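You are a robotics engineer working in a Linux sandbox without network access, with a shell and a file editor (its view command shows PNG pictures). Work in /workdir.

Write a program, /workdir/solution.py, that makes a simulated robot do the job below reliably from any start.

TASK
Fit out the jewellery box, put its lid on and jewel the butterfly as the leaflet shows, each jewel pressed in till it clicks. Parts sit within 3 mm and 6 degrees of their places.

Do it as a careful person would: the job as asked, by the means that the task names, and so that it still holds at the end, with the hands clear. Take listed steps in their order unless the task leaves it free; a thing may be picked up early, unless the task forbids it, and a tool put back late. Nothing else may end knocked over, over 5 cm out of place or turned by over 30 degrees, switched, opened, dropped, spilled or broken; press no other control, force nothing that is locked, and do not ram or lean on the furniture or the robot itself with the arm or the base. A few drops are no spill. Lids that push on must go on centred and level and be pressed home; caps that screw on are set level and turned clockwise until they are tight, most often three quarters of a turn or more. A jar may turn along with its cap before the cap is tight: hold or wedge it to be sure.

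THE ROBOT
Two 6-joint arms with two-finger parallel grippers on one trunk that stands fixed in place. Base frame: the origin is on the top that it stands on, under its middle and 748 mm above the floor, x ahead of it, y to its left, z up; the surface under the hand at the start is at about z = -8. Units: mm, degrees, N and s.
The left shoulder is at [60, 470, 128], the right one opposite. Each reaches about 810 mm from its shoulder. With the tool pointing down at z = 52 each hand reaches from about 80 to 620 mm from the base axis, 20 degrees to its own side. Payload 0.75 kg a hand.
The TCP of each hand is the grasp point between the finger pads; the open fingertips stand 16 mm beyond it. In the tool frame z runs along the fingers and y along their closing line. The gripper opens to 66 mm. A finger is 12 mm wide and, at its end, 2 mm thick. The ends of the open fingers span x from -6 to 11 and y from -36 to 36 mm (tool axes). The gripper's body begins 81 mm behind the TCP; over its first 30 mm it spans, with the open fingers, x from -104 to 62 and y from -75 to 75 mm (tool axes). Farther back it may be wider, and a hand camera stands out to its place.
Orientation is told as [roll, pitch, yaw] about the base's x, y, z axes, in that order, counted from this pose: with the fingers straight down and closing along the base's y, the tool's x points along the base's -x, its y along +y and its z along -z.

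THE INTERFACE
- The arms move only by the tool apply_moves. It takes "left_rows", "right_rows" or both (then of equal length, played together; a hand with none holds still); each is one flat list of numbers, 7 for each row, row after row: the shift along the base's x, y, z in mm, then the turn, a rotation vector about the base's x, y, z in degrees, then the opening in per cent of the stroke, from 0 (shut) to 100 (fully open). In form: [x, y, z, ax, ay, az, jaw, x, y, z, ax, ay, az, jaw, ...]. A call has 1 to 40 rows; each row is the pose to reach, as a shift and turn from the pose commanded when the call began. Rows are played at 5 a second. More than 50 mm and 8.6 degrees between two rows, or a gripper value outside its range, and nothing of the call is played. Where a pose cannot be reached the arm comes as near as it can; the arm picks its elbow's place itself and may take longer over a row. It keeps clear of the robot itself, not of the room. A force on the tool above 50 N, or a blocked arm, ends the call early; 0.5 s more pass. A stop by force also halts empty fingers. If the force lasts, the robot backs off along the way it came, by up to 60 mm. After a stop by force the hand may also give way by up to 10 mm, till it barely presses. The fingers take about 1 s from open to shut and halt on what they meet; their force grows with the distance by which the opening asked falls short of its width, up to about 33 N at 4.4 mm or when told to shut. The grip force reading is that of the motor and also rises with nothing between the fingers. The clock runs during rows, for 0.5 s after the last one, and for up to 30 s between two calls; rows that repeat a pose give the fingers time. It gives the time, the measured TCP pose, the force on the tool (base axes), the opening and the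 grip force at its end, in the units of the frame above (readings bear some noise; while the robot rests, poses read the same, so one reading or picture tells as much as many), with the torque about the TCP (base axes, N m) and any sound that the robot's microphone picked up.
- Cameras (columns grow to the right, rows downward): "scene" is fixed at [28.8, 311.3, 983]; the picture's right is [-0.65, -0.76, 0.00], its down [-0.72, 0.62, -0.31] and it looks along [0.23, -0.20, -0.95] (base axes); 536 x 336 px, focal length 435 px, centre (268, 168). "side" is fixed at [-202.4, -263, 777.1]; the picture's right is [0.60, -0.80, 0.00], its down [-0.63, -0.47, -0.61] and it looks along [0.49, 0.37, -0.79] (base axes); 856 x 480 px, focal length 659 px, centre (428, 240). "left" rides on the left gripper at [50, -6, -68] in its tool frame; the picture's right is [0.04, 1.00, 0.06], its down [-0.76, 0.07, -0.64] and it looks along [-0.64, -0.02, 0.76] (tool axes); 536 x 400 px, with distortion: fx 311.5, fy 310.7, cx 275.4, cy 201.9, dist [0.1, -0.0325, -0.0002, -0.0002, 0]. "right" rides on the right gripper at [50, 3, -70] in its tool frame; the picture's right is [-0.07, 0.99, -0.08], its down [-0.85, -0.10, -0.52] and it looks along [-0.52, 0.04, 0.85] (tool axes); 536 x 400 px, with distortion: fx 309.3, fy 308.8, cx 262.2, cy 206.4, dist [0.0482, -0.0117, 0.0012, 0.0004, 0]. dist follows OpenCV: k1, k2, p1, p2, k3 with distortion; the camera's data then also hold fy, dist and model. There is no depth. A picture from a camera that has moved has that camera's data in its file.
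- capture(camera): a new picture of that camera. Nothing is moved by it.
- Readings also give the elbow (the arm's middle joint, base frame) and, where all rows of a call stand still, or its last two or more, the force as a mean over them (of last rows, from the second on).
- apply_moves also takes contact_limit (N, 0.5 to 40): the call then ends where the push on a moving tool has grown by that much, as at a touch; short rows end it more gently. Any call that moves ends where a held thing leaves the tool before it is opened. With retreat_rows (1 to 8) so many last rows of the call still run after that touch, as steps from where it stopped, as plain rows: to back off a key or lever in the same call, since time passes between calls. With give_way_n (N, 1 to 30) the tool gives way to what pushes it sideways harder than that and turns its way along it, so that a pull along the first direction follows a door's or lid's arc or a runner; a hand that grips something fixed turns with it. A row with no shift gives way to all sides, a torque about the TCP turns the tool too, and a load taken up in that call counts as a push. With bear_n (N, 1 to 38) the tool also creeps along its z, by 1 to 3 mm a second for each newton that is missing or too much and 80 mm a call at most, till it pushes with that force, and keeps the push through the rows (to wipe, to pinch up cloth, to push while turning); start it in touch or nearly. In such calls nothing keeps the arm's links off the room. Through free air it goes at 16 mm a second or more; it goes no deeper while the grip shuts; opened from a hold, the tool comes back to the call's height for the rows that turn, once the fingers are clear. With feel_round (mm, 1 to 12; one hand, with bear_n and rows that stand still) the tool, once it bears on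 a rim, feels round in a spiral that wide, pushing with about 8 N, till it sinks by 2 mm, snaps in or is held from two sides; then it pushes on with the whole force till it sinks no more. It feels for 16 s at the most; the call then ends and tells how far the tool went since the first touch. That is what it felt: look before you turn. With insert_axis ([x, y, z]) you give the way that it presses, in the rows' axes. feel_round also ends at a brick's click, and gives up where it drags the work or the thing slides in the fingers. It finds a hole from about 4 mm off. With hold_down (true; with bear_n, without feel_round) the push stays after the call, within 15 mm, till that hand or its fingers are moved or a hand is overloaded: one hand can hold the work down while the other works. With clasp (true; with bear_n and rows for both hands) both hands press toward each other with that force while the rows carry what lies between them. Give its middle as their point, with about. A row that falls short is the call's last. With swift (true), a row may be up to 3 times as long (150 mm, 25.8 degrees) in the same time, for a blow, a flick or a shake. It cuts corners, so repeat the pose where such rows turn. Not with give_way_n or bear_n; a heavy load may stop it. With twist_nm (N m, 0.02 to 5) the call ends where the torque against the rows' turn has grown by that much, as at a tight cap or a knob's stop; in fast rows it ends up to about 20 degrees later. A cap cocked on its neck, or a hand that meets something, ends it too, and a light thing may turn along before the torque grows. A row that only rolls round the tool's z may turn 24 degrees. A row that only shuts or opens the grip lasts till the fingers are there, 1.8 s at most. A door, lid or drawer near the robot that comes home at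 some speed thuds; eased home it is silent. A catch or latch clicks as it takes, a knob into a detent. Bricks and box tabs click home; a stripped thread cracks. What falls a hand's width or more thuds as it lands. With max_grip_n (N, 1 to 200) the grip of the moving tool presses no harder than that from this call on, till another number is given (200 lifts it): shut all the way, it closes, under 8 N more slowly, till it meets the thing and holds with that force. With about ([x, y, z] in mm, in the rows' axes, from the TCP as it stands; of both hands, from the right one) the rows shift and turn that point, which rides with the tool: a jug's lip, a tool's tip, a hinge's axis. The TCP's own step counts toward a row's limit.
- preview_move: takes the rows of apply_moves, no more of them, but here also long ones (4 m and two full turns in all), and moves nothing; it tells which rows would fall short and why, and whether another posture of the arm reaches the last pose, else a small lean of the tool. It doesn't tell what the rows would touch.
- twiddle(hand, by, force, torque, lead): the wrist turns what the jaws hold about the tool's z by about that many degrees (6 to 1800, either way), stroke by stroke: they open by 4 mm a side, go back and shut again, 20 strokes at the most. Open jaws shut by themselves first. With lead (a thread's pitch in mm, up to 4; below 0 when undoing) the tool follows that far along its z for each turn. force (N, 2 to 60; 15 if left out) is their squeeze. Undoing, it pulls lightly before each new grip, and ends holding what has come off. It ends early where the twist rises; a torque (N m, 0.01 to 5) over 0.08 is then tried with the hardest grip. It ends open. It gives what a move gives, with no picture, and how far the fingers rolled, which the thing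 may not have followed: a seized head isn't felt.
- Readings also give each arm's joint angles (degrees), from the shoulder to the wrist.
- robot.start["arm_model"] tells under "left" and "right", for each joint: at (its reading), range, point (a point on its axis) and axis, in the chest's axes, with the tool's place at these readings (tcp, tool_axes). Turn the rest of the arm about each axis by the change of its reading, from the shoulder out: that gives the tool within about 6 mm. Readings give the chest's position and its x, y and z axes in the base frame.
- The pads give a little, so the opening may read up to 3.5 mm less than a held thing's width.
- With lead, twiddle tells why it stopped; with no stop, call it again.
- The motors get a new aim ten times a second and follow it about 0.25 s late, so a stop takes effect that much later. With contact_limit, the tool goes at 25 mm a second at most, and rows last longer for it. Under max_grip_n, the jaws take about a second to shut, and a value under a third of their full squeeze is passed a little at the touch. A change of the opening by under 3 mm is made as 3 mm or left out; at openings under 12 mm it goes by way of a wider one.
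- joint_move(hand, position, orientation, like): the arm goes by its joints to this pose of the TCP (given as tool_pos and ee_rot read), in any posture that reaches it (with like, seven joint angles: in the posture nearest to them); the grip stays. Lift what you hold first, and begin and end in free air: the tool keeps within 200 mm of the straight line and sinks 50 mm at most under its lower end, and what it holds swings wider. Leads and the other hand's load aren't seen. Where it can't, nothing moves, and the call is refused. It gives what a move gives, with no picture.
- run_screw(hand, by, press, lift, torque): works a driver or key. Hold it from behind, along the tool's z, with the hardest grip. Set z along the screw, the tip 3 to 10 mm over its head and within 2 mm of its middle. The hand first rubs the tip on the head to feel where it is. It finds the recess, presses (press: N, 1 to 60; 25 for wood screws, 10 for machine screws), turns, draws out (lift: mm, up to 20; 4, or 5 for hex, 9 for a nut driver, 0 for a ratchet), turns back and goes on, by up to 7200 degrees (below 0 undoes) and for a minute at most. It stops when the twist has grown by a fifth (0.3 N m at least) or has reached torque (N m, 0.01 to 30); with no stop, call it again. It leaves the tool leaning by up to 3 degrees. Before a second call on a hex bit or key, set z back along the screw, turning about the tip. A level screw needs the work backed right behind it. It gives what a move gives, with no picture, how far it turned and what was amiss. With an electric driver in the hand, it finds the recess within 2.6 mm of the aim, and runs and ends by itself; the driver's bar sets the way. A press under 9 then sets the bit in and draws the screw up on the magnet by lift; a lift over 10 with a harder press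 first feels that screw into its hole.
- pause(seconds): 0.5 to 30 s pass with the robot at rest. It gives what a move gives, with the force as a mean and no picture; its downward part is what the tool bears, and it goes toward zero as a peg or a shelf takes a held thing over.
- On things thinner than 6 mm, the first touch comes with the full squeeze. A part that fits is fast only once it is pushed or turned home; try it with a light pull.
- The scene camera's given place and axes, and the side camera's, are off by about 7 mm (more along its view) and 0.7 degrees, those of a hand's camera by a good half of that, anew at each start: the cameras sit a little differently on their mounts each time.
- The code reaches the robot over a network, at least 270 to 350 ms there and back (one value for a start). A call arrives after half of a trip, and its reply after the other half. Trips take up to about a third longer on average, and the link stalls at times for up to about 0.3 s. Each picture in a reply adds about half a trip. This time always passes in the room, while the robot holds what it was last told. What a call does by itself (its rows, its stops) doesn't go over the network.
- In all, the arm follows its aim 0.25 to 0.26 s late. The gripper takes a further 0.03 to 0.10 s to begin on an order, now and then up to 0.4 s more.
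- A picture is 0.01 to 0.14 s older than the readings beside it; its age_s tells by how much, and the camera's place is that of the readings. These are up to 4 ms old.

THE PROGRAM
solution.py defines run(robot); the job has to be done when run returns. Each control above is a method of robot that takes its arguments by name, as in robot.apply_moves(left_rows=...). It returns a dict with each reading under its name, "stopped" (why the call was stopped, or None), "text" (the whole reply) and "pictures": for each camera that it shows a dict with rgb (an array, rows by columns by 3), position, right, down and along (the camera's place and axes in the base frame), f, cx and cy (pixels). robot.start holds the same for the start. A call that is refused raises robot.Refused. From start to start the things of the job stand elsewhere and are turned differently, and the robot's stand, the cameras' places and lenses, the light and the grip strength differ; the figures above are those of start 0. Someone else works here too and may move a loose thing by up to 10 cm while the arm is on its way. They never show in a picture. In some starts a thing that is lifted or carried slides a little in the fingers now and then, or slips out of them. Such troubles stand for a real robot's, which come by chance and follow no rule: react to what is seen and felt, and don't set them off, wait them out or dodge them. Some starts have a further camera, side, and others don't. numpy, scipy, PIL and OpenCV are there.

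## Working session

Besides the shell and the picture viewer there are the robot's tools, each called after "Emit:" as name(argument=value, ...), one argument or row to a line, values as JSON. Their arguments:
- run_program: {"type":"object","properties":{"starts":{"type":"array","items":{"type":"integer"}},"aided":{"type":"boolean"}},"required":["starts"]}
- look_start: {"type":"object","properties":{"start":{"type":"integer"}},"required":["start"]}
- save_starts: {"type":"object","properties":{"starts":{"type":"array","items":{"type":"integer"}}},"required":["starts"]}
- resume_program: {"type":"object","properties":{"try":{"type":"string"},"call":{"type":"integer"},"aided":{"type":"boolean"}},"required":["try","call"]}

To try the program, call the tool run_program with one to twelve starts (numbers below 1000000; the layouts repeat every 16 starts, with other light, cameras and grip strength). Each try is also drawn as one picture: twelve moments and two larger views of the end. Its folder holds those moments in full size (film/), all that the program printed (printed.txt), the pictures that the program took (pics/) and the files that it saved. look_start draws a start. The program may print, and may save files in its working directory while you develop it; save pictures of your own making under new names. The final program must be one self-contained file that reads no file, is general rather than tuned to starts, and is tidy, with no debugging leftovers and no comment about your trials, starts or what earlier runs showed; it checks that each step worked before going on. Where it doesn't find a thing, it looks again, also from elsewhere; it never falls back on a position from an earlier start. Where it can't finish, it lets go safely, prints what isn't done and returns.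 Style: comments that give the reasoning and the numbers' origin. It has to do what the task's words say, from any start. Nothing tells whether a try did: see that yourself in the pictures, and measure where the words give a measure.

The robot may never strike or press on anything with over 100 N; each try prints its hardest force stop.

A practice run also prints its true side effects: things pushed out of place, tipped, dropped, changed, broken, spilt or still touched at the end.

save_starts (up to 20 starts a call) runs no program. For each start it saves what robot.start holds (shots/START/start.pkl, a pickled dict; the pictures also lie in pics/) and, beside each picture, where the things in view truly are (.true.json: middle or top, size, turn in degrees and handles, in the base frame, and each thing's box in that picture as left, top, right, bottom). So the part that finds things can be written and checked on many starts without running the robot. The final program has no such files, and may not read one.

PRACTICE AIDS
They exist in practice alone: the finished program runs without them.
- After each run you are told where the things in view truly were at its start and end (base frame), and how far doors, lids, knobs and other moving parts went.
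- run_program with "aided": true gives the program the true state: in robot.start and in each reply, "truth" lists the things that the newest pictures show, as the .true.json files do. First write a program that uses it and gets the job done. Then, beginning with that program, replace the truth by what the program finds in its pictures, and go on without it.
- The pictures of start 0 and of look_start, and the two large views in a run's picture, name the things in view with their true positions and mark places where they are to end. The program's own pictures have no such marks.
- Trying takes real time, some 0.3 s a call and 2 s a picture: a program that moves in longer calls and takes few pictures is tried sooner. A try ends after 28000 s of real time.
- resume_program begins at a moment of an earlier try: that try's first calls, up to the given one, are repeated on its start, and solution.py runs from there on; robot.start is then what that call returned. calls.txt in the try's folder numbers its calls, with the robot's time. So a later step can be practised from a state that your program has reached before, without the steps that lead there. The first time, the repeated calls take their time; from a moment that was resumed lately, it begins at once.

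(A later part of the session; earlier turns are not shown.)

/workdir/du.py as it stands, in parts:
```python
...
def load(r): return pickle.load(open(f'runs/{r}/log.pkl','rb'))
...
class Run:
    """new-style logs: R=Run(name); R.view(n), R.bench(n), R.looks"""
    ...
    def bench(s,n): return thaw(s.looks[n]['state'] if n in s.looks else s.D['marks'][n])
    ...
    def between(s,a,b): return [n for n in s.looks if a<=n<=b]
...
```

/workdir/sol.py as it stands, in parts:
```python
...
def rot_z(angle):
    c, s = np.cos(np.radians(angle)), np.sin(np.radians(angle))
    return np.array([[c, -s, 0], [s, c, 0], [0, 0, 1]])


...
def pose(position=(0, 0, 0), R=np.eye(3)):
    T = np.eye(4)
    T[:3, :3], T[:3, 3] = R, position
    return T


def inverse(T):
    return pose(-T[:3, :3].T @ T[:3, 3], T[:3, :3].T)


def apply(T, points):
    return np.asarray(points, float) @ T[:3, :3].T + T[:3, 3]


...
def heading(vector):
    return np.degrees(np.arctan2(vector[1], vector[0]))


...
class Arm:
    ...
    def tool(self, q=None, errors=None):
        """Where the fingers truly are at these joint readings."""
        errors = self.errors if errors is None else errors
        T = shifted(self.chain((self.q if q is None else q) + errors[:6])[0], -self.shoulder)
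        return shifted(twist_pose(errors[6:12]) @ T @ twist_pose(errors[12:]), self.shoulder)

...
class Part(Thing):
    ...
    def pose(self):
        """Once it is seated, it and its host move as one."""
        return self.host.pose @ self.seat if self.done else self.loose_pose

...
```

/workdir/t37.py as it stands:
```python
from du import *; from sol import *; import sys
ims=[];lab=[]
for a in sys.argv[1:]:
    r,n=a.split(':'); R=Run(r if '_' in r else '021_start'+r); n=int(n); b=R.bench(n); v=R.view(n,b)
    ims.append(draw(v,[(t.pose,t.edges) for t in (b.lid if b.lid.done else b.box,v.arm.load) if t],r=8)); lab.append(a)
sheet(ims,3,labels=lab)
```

View /workdir/v/a.png

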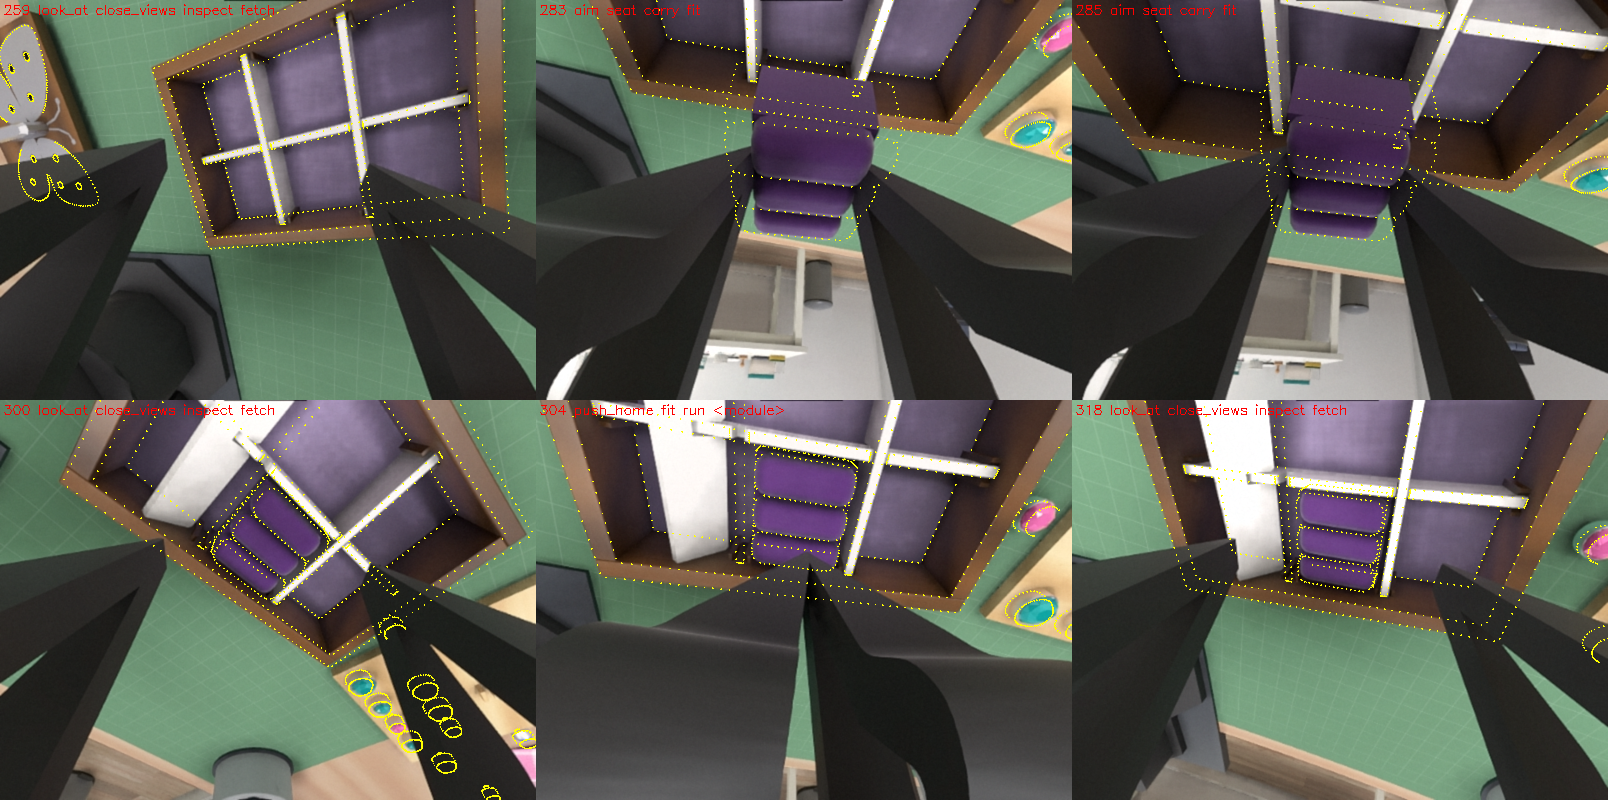

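```bash
cd /workdir && export OMP_NUM_THREADS=1 && cat traj.py; for s in 60 67; do awk '/===== 3 /,/===== 4 /' runs/022_start$s/notes.txt | cut -c1-200 | grep -v "track ring\|track lid"; done; python3 - <<'E'
from du import *; from sol import *
R=Run('022_start75'); last=None
for n in R.between(255,700):
    s=[(np.array(t['centre']),round(t['yaw']),round(t['tilt'])) for t in R.looks[n]['truth'] if 'short' in t['name'] or 'box' in t['name']]
    if str(s)!=last: print(n,R.looks[n]['tag'][:3],s)
    last=str(s)
E
```

```text
from du import *; from sol import *; import sys
np.set_printoptions(precision=1)
R=Run(sys.argv[1]); a,z=map(int,sys.argv[2:4]); b=None
for n in range(a,z+1):
    l=R.calls[n]
    if l['kind']=='look':
        b=R.bench(n); arm=b.working; p=arm.load or getattr(b,'pad'); t=[t for t in l['truth'] or [] if p.name in t['name'] or 'box' in t['name']]
        print(n,'look',[(x['centre'],x['yaw'],x['tilt']) for x in t][:2]); continue
    if b is None: continue
    arm.read(l['r']); T=arm.tool()
    if arm.load:
        p.pose=T@arm.hold; S=p.host.pose@p.seat; S=min(p.alike(S),key=lambda S:norm(pose_twist(inverse(S)@p.pose)[3:])); o=pose_twist(inverse(S)@p.pose); F=np.array(l['r'][arm.name+'_wrist_force'])@S[:3,:3]
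    else: o=apply(T,TIP); F=np.array(l['r'][arm.name+'_wrist_force'])
    print(n,l['tag'][0][:3],l['tag'][1][:4],o,'F',F,'rows',len(l['args'].get(arm.name+'_rows',[]))//7)
243 646s ===== 3 ring pad
249 664s inspect right True ['ring pad'] [ 385.  -301.6   19.2] y18 t1 TRUE purple ri [ 379 -306   19] y18 t0 
249 664s plan right lean 0 at [0.  0.  2.5] cost 0.74 open 55.00 direct 0.1s
257 683s lower from [-0.7  0.7 -0.5] to [-0.7  0.7 -0.5] push 4.40
259 685s check_hold gap 32.70 0.81/108 [ 0.5  0.  -1.2  0.2  1.7 -0. ]  slid [ 1.3  0.  -1.7] [ 0.2  1.9 -0. ] TRUE purple ri [ 380 -306   19] y18 t0
262 694s check_hold gap 32.70 0.62/82 [ 0.1 -0.1 -0.2 -0.1 -0.1 -0.1]  slid [ 1.4 -0.  -1.9] [ 0.2  1.8 -0.2] TRUE purple ri [269  39 115] y-8 t2
262 694s track box 3 True 0.99/134 [-0.   1.  -0.6 -0.  -0.  -0.1]
264 697s check_hold gap 32.70 0.63/83 [ 0.3  0.1 -0.3  0.1  0.8  0.1]  slid [ 1.8  0.  -2.2] [ 0.2  2.6 -0. ] TRUE purple ri [271  38  64] y-9 t1
264 697s track box 1 True 0.95/99 [ 0.1  0.1  0.1  0.  -0.   0. ]
275 729s check_hold gap 32.70 0.65/70 [ -0.9  -0.    0.3   0.1 -22.5  -0.1]  slid [-0.9  0.  -1.6] [  0.3 -19.9  -0.1] TRUE purple ri [273  40 105] y-9 t25
275 729s track box 3 True 0.99/139 [ 0.1  0.8 -0.1 -0.  -0.  -0.1]
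277 733s check_hold gap 32.70 0.66/68 [-0.4  0.1  1.   0.1 -1.  -0.1]  slid [-1.5  0.1 -0.6] [  0.4 -20.8  -0.3] TRUE purple ri [257   1  56] y-8 t2
277 733s track box 1 True 0.85/180 [ 0.3 -0.1  0.2  0.  -0.  -0. ]
289 774s check_hold gap 32.70 0.62/68 [ 0.4 -0.1 -0.7 -0.2  1.7  0.2]  slid [-0.8  0.1 -1.3] [  0.2 -19.2  -0. ] TRUE purple ri [253 -11  94] y-9 t1
289 774s track box 3 True 0.89/191 [ 0.2 -0.1 -0.3  0.  -0.  -0.1]
291 777s check_hold gap 32.70 0.66/71 [-0.2  0.1  0.4  0.   0.9 -0.1]  slid [-0.9  0.1 -0.9] [  0.2 -18.2  -0.1] TRUE purple ri [258   4  62] y-9 t2
291 777s track box 1 True 0.89/185 [-0.1 -0.   0.3  0.  -0.   0.1]
303 817s check_hold gap 32.70 0.65/73 [-0.1  0.2 -0.9 -0.1  6.5  0.3]  slid [-0.4  0.4 -1.7] [  0.2 -11.7   0.2] TRUE purple ri [256  -5  94] y-9 t10
303 817s track box 3 True 0.85/210 [ 0.2  0.4  0.   0.  -0.   0. ]
305 820s check_hold gap 32.70 0.68/76 [ 0.1 -0.1 -0.4  0.  -0.3 -0. ]  slid [-0.3  0.3 -2.1] [  0.2 -11.9   0.2] TRUE purple ri [267  23  68] y-9 t2
305 820s track box 1 True 0.90/92 [-0.5  0.1 -0.1 -0.  -0.   0. ]
315 855s TROUBLE the ring pad does not go in
318 862s check_hold gap 32.40 0.85/110 [ 1.9 -0.3 -4.5 -0.1 15.   0.2]  slid [ 2.7 -0.  -6.7] [0.1 3.1 0.3] TRUE purple ri [124  57  37] y-70 t15
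324 874s lower from [-0.4 -0.   8.3] to [-0.7 -0.6  2. ] push 13.50
332 896s inspect left True ['ring pad'] [131.2  60.1   8.1] y110 t0 TRUE purple ri [129  60   8] y-70 t0 
332 896s plan left lean 0 at [0.  0.  2.5] cost 0.06 open 55.00 direct 0.3s
340 916s lower from [-0.5  0.7  0.1] to [-0.5  0.7  0.1] push 5.00
342 917s check_hold gap 33.40 0.91/122 [ 0.2 -0.1 -1.6  0.  -0.1 -0. ]  slid [ 0.7 -0.1 -1.4] [ 0.   0.2 -0. ] TRUE purple ri [129  60   8] y-70 t0
345 925s check_hold gap 32.90 0.70/95 [ 0.   0.   0.2 -0.   0.7 -0.2]  slid [ 0.7 -0.1 -1.3] [ 0.   0.9 -0.2] TRUE purple ri [272  40 103] y-8 t0
345 925s track box 3 True 0.97/106 [-0.5 -0.3 -0.1 -0.   0.  -0.1]
347 929s check_hold gap 32.90 0.75/101 [ 0.2 -0.  -0.3 -0.1  0.4 -0.1]  slid [ 0.9 -0.1 -1.6] [-0.1  1.3 -0.3] TRUE purple ri [270  40  65] y-8 t1
347 929s track box 1 True 0.96/75 [ 0.  -0.1 -0.2 -0.  -0.  -0. ]
352 945s lower from [ 0.1 -0.3  4.3] to [1.5 0.9 0.1] push 4.20
360 959s track box 3 True 0.89/281 [ 0.   0.2 -0.1 -0.  -0.   0.1]
360 959s in_box 0.74/167 [ 0.5  1.2  1.9 -0.2  0.1  0.1]
360 959s inspect left True ['ring pad'] [272.   39.9  19.6] y172 t0 TRUE purple ri [270  37  18] y-8 t0 off [ 0.5  1.2  1.9 -0.2  0.1  0.1]
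364 967s track box 3 True 0.98/124 [-0.1 -0.   0.1 -0.  -0.  -0.1]
371 980s lower from [-0.2  0.8  9.4] to [ 0.9  1.6 -5.3] push 9.50
373 983s press push 10.20 off [-1.7  1.1 -5.9] clicks 0
374 987s push_home ring pad ok
380 998s track box 3 True 0.91/298 [ 0.4  0.  -0.  -0.  -0.   0.1]
380 998s in_box 0.73/168 [-0.3  1.8  1.7 -0.2  0.   0.1]
380 998s inspect left True ['ring pad'] [273.   39.2  19.6] y172 t0 TRUE purple ri [271  36  18] y-9 t0 off [-0.3  1.8  1.7 -0.2  0.   0.1]
380 998s MARK 
380 998s ===== 4 lid
251 651s ===== 3 ring pad
257 671s inspect right True ['ring pad'] [ 379.3 -305.5   20.3] y-83 t2 TRUE purple ri [ 377 -304   21] y97 t0 
257 671s plan right lean -10 at [-0.  -0.5  2.7] cost 3.24 open 55.00 direct 0.3s
265 689s lower from [-0.9  0.5  0.1] to [-0.9  0.5  0.1] push 4.60
267 691s check_hold gap 33.80 0.75/98 [-0.1  0.  -1.   0.1  0.3  0.1]  slid [ 0.9  0.  -1. ] [0.1 0.5 0.1] TRUE purple ri [ 377 -305   21] y97 t1
270 699s check_hold gap 33.80 0.62/81 [ 0.2 -0.1 -0.4 -0.2 -0.1 -0.2]  slid [ 1.1 -0.1 -1.4] [-0.1  0.4 -0.1] TRUE purple ri [275  52 103] y-154 t1
270 699s track box 3 True 1.00/126 [-0.2 -0.3  0.7 -0.  -0.  -0.1]
272 703s check_hold gap 33.80 0.66/86 [ 0.2  0.1 -0.2 -0.   0.5 -0. ]  slid [ 1.3  0.  -1.6] [-0.1  0.9 -0.1] TRUE purple ri [277  50  63] y-154 t1
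272 703s track box 1 True 1.00/96 [0.2 0.5 1.1 0.  0.  0.1]
282 732s check_hold gap 33.80 0.57/79 [ -0.3   0.1   0.6   0.  -23.3  -0.1]  slid [-1.1  0.1 -1. ] [ -0.1 -22.4  -0.2] TRUE purple ri [277  53 110] y-153 t37
282 732s track box 3 True 1.00/129 [-0.1  1.8 -1.1 -0.   0.  -0.7]
284 735s check_hold gap 33.80 0.72/76 [ -0.   -0.1  -0.8   0.  -11.8  -0.1]  slid [-2.3  0.  -2.1] [ -0.  -34.2  -0.2] TRUE purple ri [270  41  65] y-154 t13
284 735s track box 1 True 1.00/78 [-0. -0. -0.  0.  0. -0.]
296 775s check_hold gap 33.80 0.66/70 [-0.2 -0.   0.4 -0.   3.3 -0. ]  slid [-2.3  0.  -1.6] [ -0.1 -30.9  -0.3] TRUE purple ri [265   4  97] y-155 t1
296 775s track box 3 True 0.92/189 [ 0.4  0.1 -0.3  0.   0.   0. ]
298 777s check_hold gap 33.80 0.67/71 [-0.1 -0.1  0.1 -0.1 -0.1  0.1]  slid [-2.3 -0.  -1.5] [ -0.2 -31.   -0.1] TRUE purple ri [269  20  61] y-155 t2
298 777s track box 1 True 0.95/122 [-1.  -1.2  0.2 -0.   0.  -0. ]
310 816s check_hold gap 33.80 0.67/70 [ 0.1 -0.1 -0.4 -0.2  2.3  0. ]  slid [-2.  -0.1 -1.9] [ -0.3 -28.7  -0. ] TRUE purple ri [264  11  98] y-155 t1
310 816s track box 3 True 0.87/206 [ 1.2  1.  -0.1  0.   0.   0. ]
312 819s check_hold gap 33.80 0.69/72 [ 0.   0.1 -0.1 -0.1  0.1 -0. ]  slid [-2. -0. -2.] [ -0.4 -28.7  -0. ] TRUE purple ri [271  25  63] y-155 t2
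312 819s track box 1 True 0.97/116 [-0.2  0.8  0.8  0.  -0.  -0. ]
322 855s TROUBLE the ring pad does not go in
325 863s check_hold gap 33.80 0.76/78 [ 0.5  0.3 -1.  -0.1  0.3  0.5]  slid [-1.5  0.2 -3. ] [ -0.4 -28.4   0.5] TRUE purple ri [134 -48  38] y150 t1
331 874s lower from [-1.5 -2.1  8.1] to [-0.8  0.8 -0.1] push 15.80
339 896s inspect left True ['ring pad'] [141.2 -50.   10. ] y150 t1 TRUE purple ri [138 -49   9] y150 t0 
339 896s plan right lean -10 at [-0.  -0.5  2.7] cost 2.79 open 55.00 direct 0.4s
350 926s lower from [-0.6 -0.6 -0.4] to [-0.6 -0.6 -0.4] push 4.90
352 928s check_hold gap 33.80 0.84/109 [-0.   0.  -0.1 -0.2  1.3  0.2]  slid [ 0.7  0.  -0.6] [-0.2  1.3  0.2] TRUE purple ri [138 -49   9] y150 t0
355 936s check_hold gap 33.80 0.64/83 [ 0.   0.   0.  -0.2  0.3 -0.1]  slid [ 0.7  0.1 -0.5] [-0.4  1.6  0.1] TRUE purple ri [278  54 105] y-155 t0
355 936s track box 3 True 1.00/124 [-0.1 -0.4 -0.7 -0.  -0.   0.1]
357 940s check_hold gap 33.80 0.69/89 [ 0.4  0.  -0.6 -0.2  0.7 -0.1]  slid [ 1.2  0.1 -1.1] [-0.7  2.3  0. ] TRUE purple ri [278  54  70] y-155 t1
357 940s track box 1 True 1.00/109 [-0.5 -0.1 -0.1 -0.   0.  -0. ]
364 961s lower from [0.7 1.  4.3] to [ 0.7  1.5 -0.7] push 4.60
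372 981s track box 3 True 0.89/437 [ 1.   0.6 -0.3  0.  -0.   0.1]
372 981s in_box 0.78/177 [-1.1 -0.8  1.1  0.1 -0.   0.8]
372 981s inspect left True ['ring pad'] [283.7  52.8  20.3] y-154 t0 TRUE purple ri [279  53  19] y-154 t0 off [-1.1 -0.8  1.1  0.1 -0.   0.8]
376 992s track box 3 True 0.94/168 [-0.2  0.1  0.1  0.  -0.  -0. ]
387 1014s lower from [ 0.1  0.3 10.2] to [ 2.2  1.2 -4.2] push 12.90
389 1018s press push 9.40 off [ 0.1  2.6 -4.1] clicks 0
390 1021s push_home ring pad ok
396 1032s track box 3 True 0.89/379 [ 0.2 -0.3  0.1  0.  -0.   0.1]
396 1032s in_box 0.88/198 [-1.4  0.8  1.1  0.   0.   0.8]
396 1032s inspect left True ['ring pad'] [284.6  51.3  20.5] y-154 t0 TRUE purple ri [280  52  19] y-154 t0 off [-1.4  0.8  1.1  0.   0.   0.8]
396 1032s MARK 
396 1032s ===== 4 lid
255 ['pick', 'carry', 'fit'] [(array([352., 192.,  23.]), -16, 0), (array([380., 184.,  22.]), -106, 0), (array([324., 200.,  22.]), 74, 0)]
304 ['aim', 'seat', 'carry'] [(array([352., 192.,  23.]), -16, 0), (array([380., 184.,  22.]), -106, 0), (array([324., 199.,  22.]), 74, 0)]
346 ['look_at', 'close_views', 'inspect'] [(array([352., 191.,  23.]), -16, 0), (array([379., 183.,  22.]), -106, 0), (array([325., 199.,  22.]), 74, 0)]
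379 ['pick', 'carry', 'fit'] [(array([346., 194.,  23.]), -16, 0), (array([373., 185.,  22.]), -106, 0), (array([319., 202.,  22.]), 74, 0)]
383 ['aim', 'seat', 'carry'] [(array([345., 194.,  23.]), -16, 0), (array([322., 145., 108.]), 75, 11), (array([317., 202.,  22.]), 74, 0)]
385 ['aim', 'seat', 'carry'] [(array([345., 194.,  23.]), -16, 0), (array([316., 147.,  70.]), 74, 11), (array([317., 202.,  22.]), 74, 0)]
396 ['aim', 'seat', 'carry'] [(array([345., 193.,  23.]), -16, 0), (array([314., 146., 131.]), 75, 29), (array([318., 201.,  22.]), 74, 0)]
398 ['aim', 'seat', 'carry'] [(array([345., 193.,  23.]), -16, 0), (array([314., 146.,  91.]), 75, 29), (array([318., 201.,  22.]), 74, 0)]
401 ['set_down', 'recover', 'fit'] [(array([345., 193.,  23.]), -16, 0), (array([198., 203.,  55.]), -179, 28), (array([318., 201.,  22.]), 74, 0)]
410 ['look_at', 'close_views', 'inspect'] [(array([345., 193.,  23.]), -16, 0), (array([195., 200.,  12.]), -178, 0), (array([318., 201.,  22.]), 74, 0)]
423 ['pick', 'carry', 'fit'] [(array([345., 193.,  23.]), -16, 0), (array([195., 208.,  12.]), -178, 0), (array([318., 201.,  22.]), 74, 0)]
426 ['aim', 'seat', 'carry'] [(array([345., 193.,  23.]), -16, 0), (array([358., 178., 108.]), -106, 1), (array([318., 201.,  22.]), 74, 0)]
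428 ['aim', 'seat', 'carry'] [(array([345., 193.,  23.]), -16, 0), (array([359., 179.,  71.]), -106, 1), (array([318., 201.,  22.]), 74, 0)]
434 ['aim', 'seat', 'carry'] [(array([346., 193.,  23.]), -16, 0), (array([358., 179., 121.]), -106, 11), (array([318., 201.,  22.]), 74, 0)]
436 ['aim', 'seat', 'carry'] [(array([346., 193.,  23.]), -16, 0), (array([358., 180.,  84.]), -106, 11), (array([318., 201.,  22.]), 74, 0)]
439 ['set_down', 'recover', 'fit'] [(array([346., 193.,  23.]), -16, 0), (array([153., 237.,  47.]), 0, 12), (array([318., 201.,  22.]), 74, 0)]
449 ['look_at', 'close_views', 'inspect'] [(array([346., 193.,  23.]), -16, 0), (array([155., 237.,  12.]), 2, 0), (array([318., 201.,  22.]), 74, 0)]
461 ['pick', 'carry', 'fit'] [(array([346., 193.,  23.]), -16, 0), (array([155., 227.,  12.]), 2, 0), (array([318., 201.,  22.]), 74, 0)]
464 ['aim', 'seat', 'carry'] [(array([346., 193.,  23.]), -16, 0), (array([358., 179., 107.]), -106, 0), (array([318., 201.,  22.]), 74, 0)]
466 ['aim', 'seat', 'carry'] [(array([346., 193.,  23.]), -16, 0), (array([358., 177.,  71.]), -106, 1), (array([318., 201.,  22.]), 74, 0)]
472 ['aim', 'seat', 'carry'] [(array([346., 193.,  23.]), -16, 0), (array([358., 179., 123.]), -106, 12), (array([318., 201.,  22.]), 74, 0)]
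474 ['aim', 'seat', 'carry'] [(array([346., 193.,  23.]), -16, 0), (array([359., 179.,  83.]), -106, 11), (array([318., 201.,  22.]), 74, 0)]
477 ['set_down', 'recover', 'fit'] [(array([346., 193.,  23.]), -16, 0), (array([154., 237.,  50.]), -1, 12), (array([318., 201.,  22.]), 74, 0)]
486 ['look_at', 'close_views', 'inspect'] [(array([346., 193.,  23.]), -16, 0), (array([157., 239.,  12.]), 1, 0), (array([318., 201.,  22.]), 74, 0)]
499 ['pick', 'carry', 'fit'] [(array([346., 193.,  23.]), -16, 0), (array([157., 231.,  12.]), 2, 0), (array([318., 201.,  22.]), 74, 0)]
502 ['aim', 'seat', 'carry'] [(array([346., 193.,  23.]), -16, 0), (array([357., 177., 106.]), -106, 0), (array([318., 201.,  22.]), 74, 0)]
504 ['aim', 'seat', 'carry'] [(array([346., 193.,  23.]), -16, 0), (array([358., 176.,  71.]), -106, 0), (array([318., 201.,  22.]), 74, 0)]
513 ['aim', 'seat', 'carry'] [(array([346., 193.,  23.]), -16, 0), (array([359., 176., 120.]), -106, 11), (array([318., 201.,  22.]), 74, 0)]
515 ['aim', 'seat', 'carry'] [(array([346., 193.,  23.]), -16, 0), (array([357., 176.,  83.]), -106, 11), (array([318., 201.,  22.]), 74, 0)]
518 ['set_down', 'recover', 'fit'] [(array([346., 193.,  23.]), -16, 0), (array([155., 235.,  48.]), -1, 11), (array([318., 201.,  22.]), 74, 0)]
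528 ['look_at', 'close_views', 'inspect'] [(array([346., 193.,  23.]), -16, 0), (array([161., 239.,  12.]), 1, 0), (array([318., 201.,  22.]), 74, 0)]
541 ['pick', 'carry', 'fit'] [(array([346., 193.,  23.]), -16, 0), (array([160., 230.,  12.]), 1, 0), (array([318., 201.,  22.]), 74, 0)]
544 ['aim', 'seat', 'carry'] [(array([346., 193.,  23.]), -16, 0), (array([357., 173., 109.]), -106, 1), (array([318., 201.,  22.]), 74, 0)]
546 ['aim', 'seat', 'carry'] [(array([346., 193.,  23.]), -16, 0), (array([356., 173.,  70.]), -106, 1), (array([318., 201.,  22.]), 74, 0)]
552 ['aim', 'seat', 'carry'] [(array([346., 193.,  23.]), -16, 0), (array([357., 174., 122.]), -106, 11), (array([318., 201.,  22.]), 74, 0)]
554 ['aim', 'seat', 'carry'] [(array([346., 193.,  23.]), -16, 0), (array([356., 173.,  84.]), -106, 12), (array([318., 201.,  22.]), 74, 0)]
567 ['look_at', 'close_views', 'inspect'] [(array([345., 193.,  23.]), -16, 0), (array([366., 178.,  53.]), -105, 12), (array([318., 201.,  22.]), 74, 2)]
588 ['look_at', 'close_views', 'inspect'] [(array([345., 193.,  23.]), -16, 0), (array([382., 177.,  40.]), -104, 90), (array([318., 201.,  22.]), 74, 1)]
649 ['aim', 'seat', 'carry'] [(array([345., 193.,  23.]), -16, 0), (array([383., 176.,  40.]), -103, 90), (array([318., 201.,  22.]), 74, 1)]
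660 ['aim', 'seat', 'carry'] [(array([345., 193.,  23.]), -16, 0), (array([384., 175.,  40.]), -103, 90), (array([318., 200.,  22.]), 74, 1)]
671 ['aim', 'seat', 'carry'] [(array([345., 193.,  23.]), -16, 0), (array([385., 173.,  41.]), -103, 90), (array([318., 200.,  22.]), 74, 1)]
685 ['aim', 'seat', 'carry'] [(array([345., 193.,  23.]), -16, 0), (array([387., 173.,  40.]), -103, 91), (array([318., 200.,  22.]), 74, 0)]
695 ['aim', 'seat', 'carry'] [(array([345., 193.,  23.]), -16, 0), (array([388., 172.,  40.]), -103, 91), (array([318., 200.,  22.]), 74, 0)]
```

```bash
cd /workdir && grep -H "slipped\|left the tool" runs/*/notes.txt | grep -v STOPPED | cut -c1-150; ls runs/*/notes.txt | wc -l; for f in $(grep -l "slipped\|left the tool" runs/*/notes.txt); do grep -B3 -m1 "slipped\|left the tool" $f | cut -c1-200; done
```

```text
runs/020_start38/notes.txt:1048 2383s TROUBLE the left arm fell short: stopped in row 2 (left hand): the held thing left the tool; the commanded pose 
runs/021_start33/notes.txt:353 879s TROUBLE the left arm fell short: stopped in row 6 (left hand): the held thing left the tool; the commanded pose is
runs/022_start75/notes.txt:611 1511s TROUBLE the left arm fell short: stopped in row 6 (left hand): the held thing left the tool; the commanded pose i
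50
1041 2368s track jewel 3 True 0.83/34 [ 3.4 -1.1  2.1 -0.   0.   0.2]
1043 2370s track jewel 1 True 0.98/40 [ 1.2  0.2  0.2 -0.   0.   0.1]
1047 2381s lower from [-0.  -1.1  1.4] to [-0.  -1.1  1.4] push 4.00
1048 2383s STOPPED stopped in row 2 (left hand): the held thing left the tool; the commanded pose is now the measured one ['jaws', 'pick', 'carry', 'fit', 'run', '<module>', '_run_code']
348 869s track lid 1 True 0.84/142 [-0.2  0.2 -0.2  0.   0.   0. ]
350 874s lower from [-0.5  0.4 -0.1] to [-0.5  0.4 -0.1] push 5.40
352 876s check_hold gap 12.90 0.82/119 [ 0.1  0.  -0.9  0.  -0.2 -0.2] slid [ 0.6  0.  -1. ] [ 0.  -0.3 -0.2] TRUE butterfly [324 388  16] y-46 t0
353 879s STOPPED stopped in row 6 (left hand): the held thing left the tool; the commanded pose is now the measured one ['glide', 'pick', 'carry', 'fit', 'run', '<module>', '_run_code']
606 1500s track lid 1 True 0.92/168 [ 0.3 -0.   0.1 -0.  -0.  -0. ]
608 1506s lower from [ 0.7  0.5 -0.5] to [ 0.7  0.5 -0.5] push 6.00
610 1508s check_hold gap 13.30 0.82/131 [-0.5  0.  -0.7 -0.  -0.5 -0.1]  slid [-1.3  0.  -1.1] [-0.  -0.4 -0.1] TRUE butterfly [277 440  17] y79 t0
611 1511s STOPPED stopped in row 6 (left hand): the held thing left the tool; the commanded pose is now the measured one ['glide', 'pick', 'carry', 'fit', 'run', '<module>', '_run_code']
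```

```bash
cd /workdir && export OMP_NUM_THREADS=1 && python3 traj.py 022_start60 262 316; python3 traj.py 022_start67 270 298;  python3 traj.py 022_start75 294 306; python3 t37.py 022_start60:264 022_start60:277 022_start60:305 022_start67:272 022_start67:284 022_start75:296
```

```text
262 look [([267.0, 8.0, 17.0], 172.0, 0), ([269.0, 39.0, 115.0], -8.0, 2)]
263 gli trav [ 0.3  1.6 47.3  0.   0.  -0.3] F [0.4 2.  3.3] rows 11
264 look [([267.0, 8.0, 17.0], 172.0, 0), ([271.0, 38.0, 64.0], -9.0, 1)]
265 gli seat [-0.3  0.5 42.3  0.6  0.3 -0. ] F [ 4.5 17.9 -1.3] rows 4
266 set seat [ 0.9  0.8 40.   0.3  0.1  0.4] F [-1.7 -3.   2.3] rows 9
267 set seat [ 0.9  1.5 42.6  0.9 -0.2 -0.1] F [-2.2 -3.9  3.3] rows 9
268 set seat [-0.3 -0.9 39.   0.1  0.2  0.2] F [ -6.6 -18.2  -1.6] rows 9
269 set seat [ 2.2  1.8 43.3  1.2  0.2  0.2] F [0.7 5.  4. ] rows 9
270 set seat [ 0.2  1.9 44.3  0.9  0.2  0.2] F [ 0.4 -0.1  3.7] rows 9
271 gli seat [ 2.   3.6 30.1  1.9 -0.2  0.5] F [ 3.8  9.3 10.7] rows 40
272 gli seat [ 2.   3.2 30.1  2.  -0.2  0.5] F [ 2.2  7.4 10.5] rows 2
273 gli seat [ 3.2  2.6 49.4  1.7 -0.4  0.2] F [ 1.1  4.2 -6.7] rows 9
274 gli trav [ 1.4  1.3 87.8  1.1  0.1 -0.1] F [ -4.9 -19.5  -4.8] rows 10
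275 look [([267.0, 9.0, 17.0], 171.0, 0), ([273.0, 40.0, 105.0], -9.0, 25)]
276 swi trav [ -8.2 -40.6  39.7 -22.7   0.1   0.1] F [ -2.5 -10.9   1.2] rows 9
277 look [([267.0, 9.0, 17.0], 171.0, 0), ([257.0, 1.0, 56.0], -8.0, 2)]
278 gli seat [-10.1 -42.7  32.2  -1.9   0.5  -0.3] F [ -2.9 -15.4  -1.7] rows 17
279 set seat [ -9.6 -41.1  34.8  -1.4   0.2  -0.3] F [ -3.1 -13.5   0.8] rows 9
280 set seat [ -9.3 -41.4  34.4  -1.3   0.1   0.1] F [ -4.8 -20.2  -1.2] rows 9
281 set seat [ -9.  -40.3  35.4  -1.    0.2  -0.4] F [ 0.  -3.   1.6] rows 9
282 set seat [ -8.9 -40.2  36.   -0.8  -0.1  -0.3] F [ -5.  -18.9  -2.7] rows 9
283 set seat [ -9.3 -40.5  31.5  -1.1   0.2   0.2] F [ 4.4 13.1  2. ] rows 9
284 set seat [ -8.7 -40.1  33.   -0.9   0.1  -0.4] F [0.4 3.5 0.3] rows 9
285 gli seat [ -7.5 -36.9  27.5  -0.1  -0.2  -0.5] F [1.1 3.2 7.6] rows 40
286 gli seat [ -7.  -34.8  27.4   0.4  -0.2  -0.4] F [-1.   0.8 20.5] rows 27
287 gli seat [ -9.2 -42.7  47.2  -0.9   0.2  -0.3] F [ 0.5  2.5 -5.6] rows 10
288 swi trav [-10.2 -51.2  76.   -1.2   0.1  -0.3] F [ -3.5 -19.4  -2. ] rows 6
289 look [([267.0, 9.0, 17.0], 171.0, 0), ([253.0, -11.0, 94.0], -9.0, 1)]
290 swi trav [ -8.3 -35.5  42.6   2.   -0.2   0.4] F [-1.2 -3.9  3.4] rows 6
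291 look [([267.0, 9.0, 17.0], 171.0, 0), ([258.0, 4.0, 62.0], -9.0, 2)]
292 gli seat [ -6.9 -34.4  29.4   0.3   0.2  -0.2] F [ 0.5  1.2 -0.9] rows 15
293 set seat [ -5.9 -31.1  40.7   1.5  -0.2  -0. ] F [-0.2 -2.7  1.9] rows 9
294 set seat [ -6.7 -33.4  35.5   0.8   0.   -0.1] F [-0.3 -2.6  1.6] rows 9
295 set seat [ -6.6 -31.7  38.7   1.2  -0.   -0.1] F [-1.6 -2.9  1.4] rows 9
296 set seat [ -6.9 -32.3  36.9   1.   -0.1   0. ] F [ -4.8 -20.2  -1.4] rows 9
297 set seat [ -7.  -33.4  35.6   1.1  -0.    0.3] F [-0.6 -3.5  1.6] rows 9
298 set seat [ -6.6 -32.5  38.4   1.1  -0.2  -0. ] F [-2.7 -9.5  1.1] rows 9
299 gli seat [ -5.6 -28.8  27.3   1.5  -0.1  -0.1] F [ -4.4 -16.4   7.7] rows 40
300 gli seat [ -5.1 -24.1  25.4   2.5  -0.2   0.1] F [-0.9  3.6 18.6] rows 22
301 gli seat [ -6.4 -31.9  48.    2.   -0.1  -0.1] F [ 6.9 25.7  0.5] rows 10
302 swi trav [ -8.9 -42.7  73.5   0.7   0.1  -0. ] F [ -1.8 -11.3  -0.7] rows 6
303 look [([267.0, 9.0, 17.0], 171.0, 0), ([256.0, -5.0, 94.0], -9.0, 10)]
304 swi trav [ -2.1 -13.1  47.5   7.   -0.    0. ] F [ 0.3 -1.9  3.7] rows 6
305 look [([267.0, 9.0, 17.0], 171.0, 0), ([267.0, 23.0, 68.0], -9.0, 2)]
306 gli seat [ -5.4 -12.2  39.5  -0.1   0.1   0.1] F [ -5.5 -20.   -2.8] rows 8
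307 set seat [ -6.5 -12.8  38.9  -0.4   0.2   0.1] F [ -4.6 -19.9  -1.6] rows 9
308 set seat [ -5.6 -13.1  36.6  -0.5   0.    0.1] F [1.6 9.2 1.7] rows 9
309 set seat [ -5.4 -13.3  40.   -0.1   0.2   0.1] F [-1.8 -4.5  1.6] rows 9
310 set seat [ -4.9 -14.3  41.2  -0.2   0.1   0.2] F [ -3.9 -16.9  -0.5] rows 9
311 set seat [ -5.7 -14.   34.9  -0.7   0.2  -0. ] F [ -4.6 -15.3  -3.2] rows 9
312 set seat [ -5.5 -13.6  40.5   0.    0.2   0.1] F [-1.4 -5.2  1.2] rows 9
313 gli seat [-4.4 -7.5 22.7  0.2 -0.2 -0.2] F [ -4.3 -18.9   4.8] rows 40
314 gli seat [-4.4 -5.6 20.8  0.5 -0.3 -0.1] F [-2.  -8.2  9.4] rows 10
315 gli seat [ -5.3 -15.   44.2  -0.3   0.   -0. ] F [ 2.3  6.5 -6.2] rows 11
316 gli trav [ -8.  -26.8  89.9  -0.3   0.   -0.1] F [ 3.9 15.1 -1.7] rows 11
270 look [([291.0, 23.0, 19.0], -154.0, 0), ([275.0, 52.0, 103.0], -154.0, 1)]
271 gli trav [-0.9  0.3 47.4 -0.1  0.1 -0.3] F [5.8 6.3 4.2] rows 10
272 look [([291.0, 23.0, 19.0], -154.0, 0), ([277.0, 50.0, 63.0], -154.0, 1)]
273 gli seat [-1.1  1.8 43.7  0.5  0.3  0.1] F [4.6 3.8 3.4] rows 3
274 set seat [ 0.8  2.3 46.7  0.5 -0.4 -0.2] F [2.6 2.2 4.6] rows 9
275 set seat [ 1.   1.7 47.2  0.4  0.2 -0. ] F [1.8 1.4 4.8] rows 9
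276 set seat [ 0.9  0.4 45.9  0.3 -0.2  0.2] F [-0.5  0.   3.8] rows 9
277 set seat [ 0.3  2.2 45.2  0.4 -0.1  0.1] F [2.2 3.5 4.2] rows 9
278 gli seat [ 5.5  0.5 27.2  1.4 -0.8 -0.1] F [14.4  9.6  6.7] rows 40
279 gli seat [ 5.5 -0.1 23.3  1.4 -0.9 -0.3] F [ 1.4 -1.1 10.2] rows 2
280 gli seat [ 3.8  2.1 52.3  1.5 -0.9  0.4] F [ 1.8  2.1 -7.2] rows 11
281 gli trav [ 1.2  0.7 89.5  0.8 -0.2  0. ] F [-14.8 -12.8  -5.6] rows 10
282 look [([291.0, 26.0, 19.0], -154.0, 0), ([277.0, 53.0, 110.0], -153.0, 37)]
283 swi trav [-11.9  -8.1  44.3 -23.3   0.2  -0.6] F [-12.4 -13.2  -2.2] rows 10
284 look [([291.0, 26.0, 19.0], -154.0, 0), ([270.0, 41.0, 65.0], -154.0, 13)]
285 gli seat [-29.2 -35.   33.3 -12.9   0.6  -0.3] F [-12.9 -15.1  -0.9] rows 11
286 set seat [-28.3 -31.8  30.8 -12.5   0.2   0.1] F [5.3 6.6 2.4] rows 9
287 set seat [-27.9 -31.3  33.1 -11.9   0.1  -0.2] F [3.9 5.3 3.7] rows 9
288 set seat [-26.9 -29.9  35.5 -11.4  -0.1  -0.2] F [-13.6 -15.4  -1.4] rows 9
289 set seat [-27.9 -31.7  29.6 -12.1   0.2  -0.3] F [-11.8 -14.1  -2.3] rows 9
290 set seat [-26.7 -30.5  37.1 -11.4  -0.   -0.2] F [-10.2 -11.2   0.2] rows 9
291 set seat [-27.4 -31.2  35.7 -11.8  -0.1   0.1] F [-13.7 -15.9  -1.4] rows 9
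292 gli seat [-25.4 -28.7  27.  -11.4  -0.4  -0.5] F [ 6.2  8.7 13.1] rows 40
293 gli seat [-23.8 -26.9  26.4 -10.9  -0.8   0.1] F [-4.  -2.8 20.8] rows 26
294 gli seat [-28.1 -34.   46.5 -11.6  -0.1  -0.3] F [ 2.   2.8 -5.7] rows 10
295 swi trav [-32.9 -38.7  76.4 -11.2  -0.4  -0.1] F [ -9.1 -10.9  -0.4] rows 6
296 look [([291.0, 26.0, 19.0], -155.0, 0), ([265.0, 4.0, 97.0], -155.0, 1)]
297 swi trav [-23.4 -25.9  41.5   3.1   0.1  -0.2] F [-8.6 -9.2  0.3] rows 6
298 look [([291.0, 26.0, 19.0], -155.0, 0), ([269.0, 20.0, 61.0], -155.0, 2)]
294 look [([352.0, 192.0, 23.0], -16.0, 0), ([342.0, 161.0, 110.0], -16.0, 0)]
295 gli trav [-0.1 -0.1 50.6  1.3  0.1 -0. ] F [-0.4  0.1  5. ] rows 10
296 look [([352.0, 192.0, 23.0], -16.0, 0), ([344.0, 163.0, 72.0], -16.0, 2)]
297 gli seat [ 0.1  2.4 42.9  1.  -0.1 -0.4] F [-2.1  0.8  3.6] rows 5
298 gli seat [-4.4 -2.1 17.6  0.8  0.2 -0.4] F [-2.8 -1.1 14. ] rows 40
299 gli seat [-4.5 -2.1 17.4  1.   0.4 -0.4] F [ 1.6 -2.6 13.2] rows 2
300 gli lowe [-4.6 -1.9 17.4  1.1  0.4 -0.3] F [-3.  -1.7 11.6] rows 5
301 gli lowe [-4.6 -1.8 17.3  1.   0.5 -0.2] F [-2.5 -1.9 13.8] rows 6
302 gli seat [-3.1  4.  51.   1.3  0.8 -0.5] F [-0.8  1.  -8.2] rows 12
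303 gli trav [-1.   2.3 89.8  0.9  0.2 -0.4] F [-1.6  0.2 -5.8] rows 10
304 look [([352.0, 192.0, 23.0], -16.0, 0), ([343.0, 159.0, 116.0], -17.0, 45)]
305 gli trav [ 0.4  2.1 49.   0.1 -0.2  0.2] F [ 3.7 -2.   0.8] rows 10
306 look [([352.0, 192.0, 23.0], -16.0, 0), ([342.0, 159.0, 74.0], -17.0, 45)]
```

View /workdir/v/a.png

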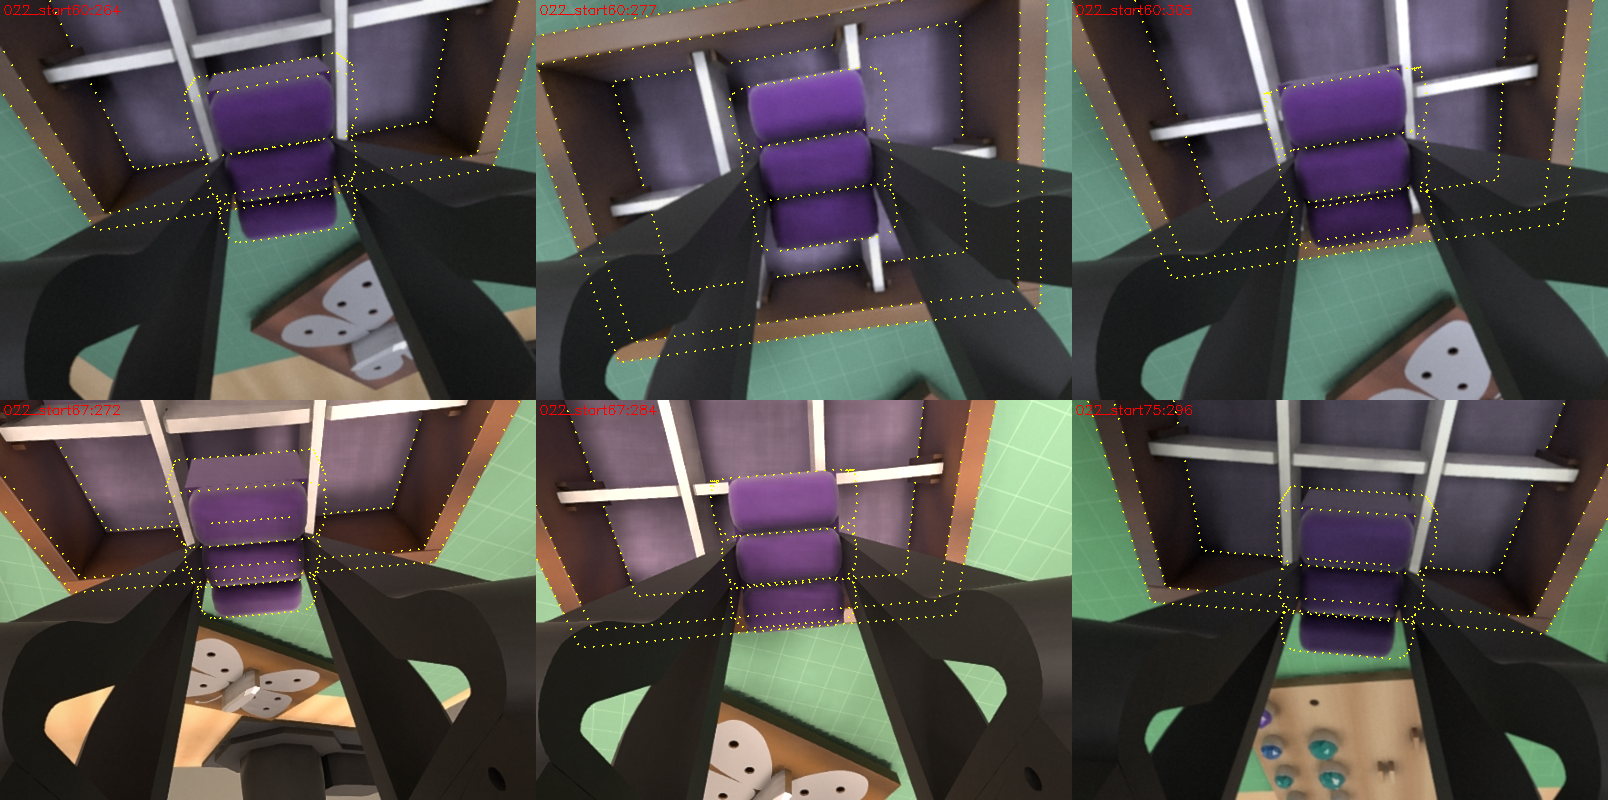

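```bash
cd /workdir && export OMP_NUM_THREADS=1 && cat > t42.py <<'E'
from du import *; from sol import *; import sys,glob,os
np.set_printoptions(precision=1)
D=[]
for d in sorted(glob.glob('runs/02[0-2]*')):
    r=os.path.basename(d); R=Run(r); out=[]; ns=sorted(R.looks)
    for i,n in enumerate(ns[:-1]):
        tag=R.looks[n]['tag']
        if tag[0]!='aim': continue
        b=R.bench(n); A=b.working; p=A.load
        if not isinstance(p,Pad): continue
        b2=R.bench(ns[i+1]); hold=b2.working.hold if b2.working else A.hold
        tr={t['name'].split()[-1]:t for t in R.looks[n]['truth']}
        yaw=heading(b.box.pose[:3,0]); ty=tr['box']['yaw']; ty+=180*round((yaw-ty)/180)
        true=rot_z(-ty)@(np.array(tr['pad']['centre'])-tr['box']['centre'])+Z*25
        bel=apply(inverse(b.box.pose),(A.tool()@hold)[:3,3]); nom=apply(inverse(b.box.pose),(A.tool()@inverse(A.grasp.pose))[:3,3])
        cam=np.sign((inverse(b.box.pose)@A.tool())[1,0])
        out.append(np.r_[true-bel,true-nom,cam,A.grasp.lean])
        if len(out)==2: break
    if out: print(r,A.name,np.mean(out,0)); D.append(np.mean(out,0))
print(np.mean(D,0),np.std(D,0))
E
python3 t42.py | tail -42
```

```text
020_start32 left [-0.5  0.7 -2.1 -0.6  1.5 -1.9 -1.   0. ]
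020_start33 left [ -0.6  -0.5  -2.2  -0.5  -0.2  -2.5   1.  -20. ]
020_start36 left [-0.5  0.4 -1.4 -0.4 -0.3  0.4 -1.  10. ]
020_start38 left [-0.3  0.3 -2.2 -0.3  0.8 -2.8 -1.   0. ]
020_start41 left [-0.2  1.7 -3.1 -0.3  0.3 -0.  -1.   0. ]
020_start42 left [-1.   1.4 -2.8 -0.9  1.3 -2.7 -1.   0. ]
020_start46 left [-0.4  1.7 -2.5 -0.5  2.1 -1.3 -1.   0. ]
020_start47 left [-0.6 -0.8 -2.1 -0.5  0.2 -1.3  1.   0. ]
020_start51 right [ 0.6  1.2 -2.8  0.5  0.1 -1.6 -1.   0. ]
021_start33 left [  0.4  -1.2  -1.9   0.4  -1.6  -0.4   1.  -20. ]
021_start34 left [-0.5 -0.8 -2.7 -0.3 -0.3 -1.6  1.   0. ]
021_start38 left [ 0.3 -0.7 -2.6  0.3 -1.3 -2.4  1.   0. ]
021_start41 left [ 0.1 -0.3 -2.5 -0.1 -0.3 -1.4  1.   0. ]Traceback (most recent call last):
  File "/workdir/t42.py", line 15, in <module>
    bel=apply(inverse(b.box.pose),(A.tool()@hold)[:3,3]); nom=apply(inverse(b.box.pose),(A.tool()@inverse(A.grasp.pose))[:3,3])
                                   ~~~~~~~~^~~~~
ValueError: matmul: Input operand 1 does not have enough dimensions (has 0, gufunc core with signature (n?,k),(k,m?)->(n?,m?) requires 1)
```

```bash
cd /workdir && export OMP_NUM_THREADS=1 && sed -i 's/hold=b2.working.hold if b2.working else A.hold/hold=getattr(b2,A.name).hold/' t42.py && python3 t42.py | tail -24; ls start0/pics; python3 - <<'E'
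import json,glob
for f in glob.glob('/workdir/shots/0/*.json')+glob.glob('/workdir/shots/0/pics/*true.json')[:1]:
    d=json.load(open(f)); print(f, str(d)[:1500])
E
```

```text
021_start34 left [-0.5 -0.8 -2.7 -0.3 -0.3 -1.6  1.   0. ]
021_start38 left [ 0.3 -0.7 -2.6  0.3 -1.3 -2.4  1.   0. ]
021_start41 left [ 0.1 -0.3 -2.5 -0.1 -0.3 -1.4  1.   0. ]
021_start53 right [-0.2 -0.9 -1.6 -0.4 -0.6 -1.   1.   0. ]
021_start55 left [-0.2 -0.8 -3.  -0.3  1.  -1.   1.   0. ]
021_start56 left [-0.4 -0.6 -1.6 -0.4  0.3 -0.8  1.  10. ]
021_start58 left [ 0.4 -0.4 -1.6  0.4  1.   0.3  1.  10. ]
021_start59 left [  0.1  -1.5  -1.9  -0.   -0.6  -1.4   1.  -20. ]
021_start60 right [ 0.1 -0.6 -1.7  0.2  0.4 -0.   1.   0. ]
021_start61 left [ 0.5 -0.7 -2.2  0.4 -0.3 -1.7  1.   0. ]
021_start62 left [ 0.3 -1.8 -3.   0.1 -1.4 -1.6  1.   0. ]
022_start41 left [-0.3 -1.  -2.8 -0.5 -0.9 -2.2  1.   0. ]
022_start49 left [-0.  -0.9 -2.3 -0.  -0.9 -2.4  1.  10. ]
022_start50 left [ 0.6 -0.9 -1.9  0.6 -0.3 -1.3  1.   0. ]
022_start54 left [-0.5 -1.  -2.3 -0.3 -0.4 -1.   1.   0. ]
022_start57 left [ 0.1 -1.1 -2.3  0.2  0.3 -2.2  1.   0. ]
022_start60 right [ 0.2 -0.7 -1.3  0.2  1.   0.8  1.   0. ]
022_start63 left [-0.5 -0.1 -1.6 -0.6  0.2 -1.   1.  10. ]
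022_start67 right [  0.   -1.4  -3.4   0.    0.   -2.1   1.  -10. ]
022_start68 left [ 0.7 -0.7 -2.8  0.6 -0.1 -1.2  1.   0. ]
022_start74 left [ 0.2 -0.9 -2.2  0.3  0.6 -1.   1.   0. ]
022_start75 left [-0.1 -1.6 -1.9 -0.1 -1.6 -1.   1.   0. ]
022_start78 left [  0.5  -1.   -2.9   0.6  -0.6   1.4   1.  -20. ]
[-0.1 -0.5 -2.3 -0.1 -0.  -1.2  0.6 -1.2] [0.4 0.9 0.5 0.4 0.9 1.  0.8 8.1]
000_left.json
000_left.png
000_right.json
000_right.png
000_scene.json
000_scene.png
000_side.json
000_side.png
/workdir/shots/0/pics/000_side.true.json {'time_s': 0.0, 'things': [{'name': 'walnut jewellery box', 'centre': [338.0, 182.0, 17.0], 'size': [180.0, 130.0, 50.0], 'yaw': -143.0, 'tilt': 0, 'foot_top_z': [-8.0, 42.0], 'box': [366, 133, 456, 239]}, {'name': 'butterfly lid', 'centre': [277.0, 400.0, 10.0], 'size': [180.0, 130.0, 37.0], 'yaw': 4.0, 'tilt': 0, 'foot_top_z': [-8.0, 29.0], 'box': [217, 108, 350, 207]}, {'name': 'long divider', 'centre': [343.0, -77.0, 17.0], 'size': [161.0, 4.0, 28.0], 'yaw': 97.0, 'tilt': 0, 'foot_top_z': [3.0, 31.0], 'box': [506, 234, 616, 293]}, {'name': 'short divider', 'centre': [368.0, -31.0, 17.0], 'size': [111.0, 4.0, 28.0], 'yaw': 97.0, 'tilt': 0, 'foot_top_z': [3.0, 31.0], 'box': [505, 215, 578, 258]}, {'name': 'short divider', 'centre': [398.0, -28.0, 17.0], 'size': [111.0, 4.0, 28.0], 'yaw': 97.0, 'tilt': 0, 'foot_top_z': [3.0, 31.0], 'box': [513, 202, 586, 244]}, {'name': 'purple ring pad', 'centre': [397.0, -137.0, 18.0], 'size': [45.0, 50.0, 31.0], 'yaw': -96.0, 'tilt': 0, 'foot_top_z': [3.0, 34.0], 'box': [590, 236, 639, 284]}, {'name': 'large teal jewel', 'centre': [246.0, -4.0, 7.0], 'size': [24.0, 24.0, 21.0], 'yaw': 81.0, 'tilt': 0, 'foot_top_z': [-3.0, 18.0], 'box': [468, 278, 485, 296]}, {'name': 'large teal jewel', 'centre': [293.0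, -40.0, 7.0], 'size': [24.0, 24.0, 21.0], 'yaw': 119.0, 'tilt': 0, 'foot_top_z': [-3.0, 18.0], 'box': [508, 269, 526, 287]}, {'name': 'small pink jewel', 'centre': [302.0, -124.0, 7.0], 'size': [18.0, 18.0, 20.0], 'yaw': -120.0, 'tilt': 0,
```

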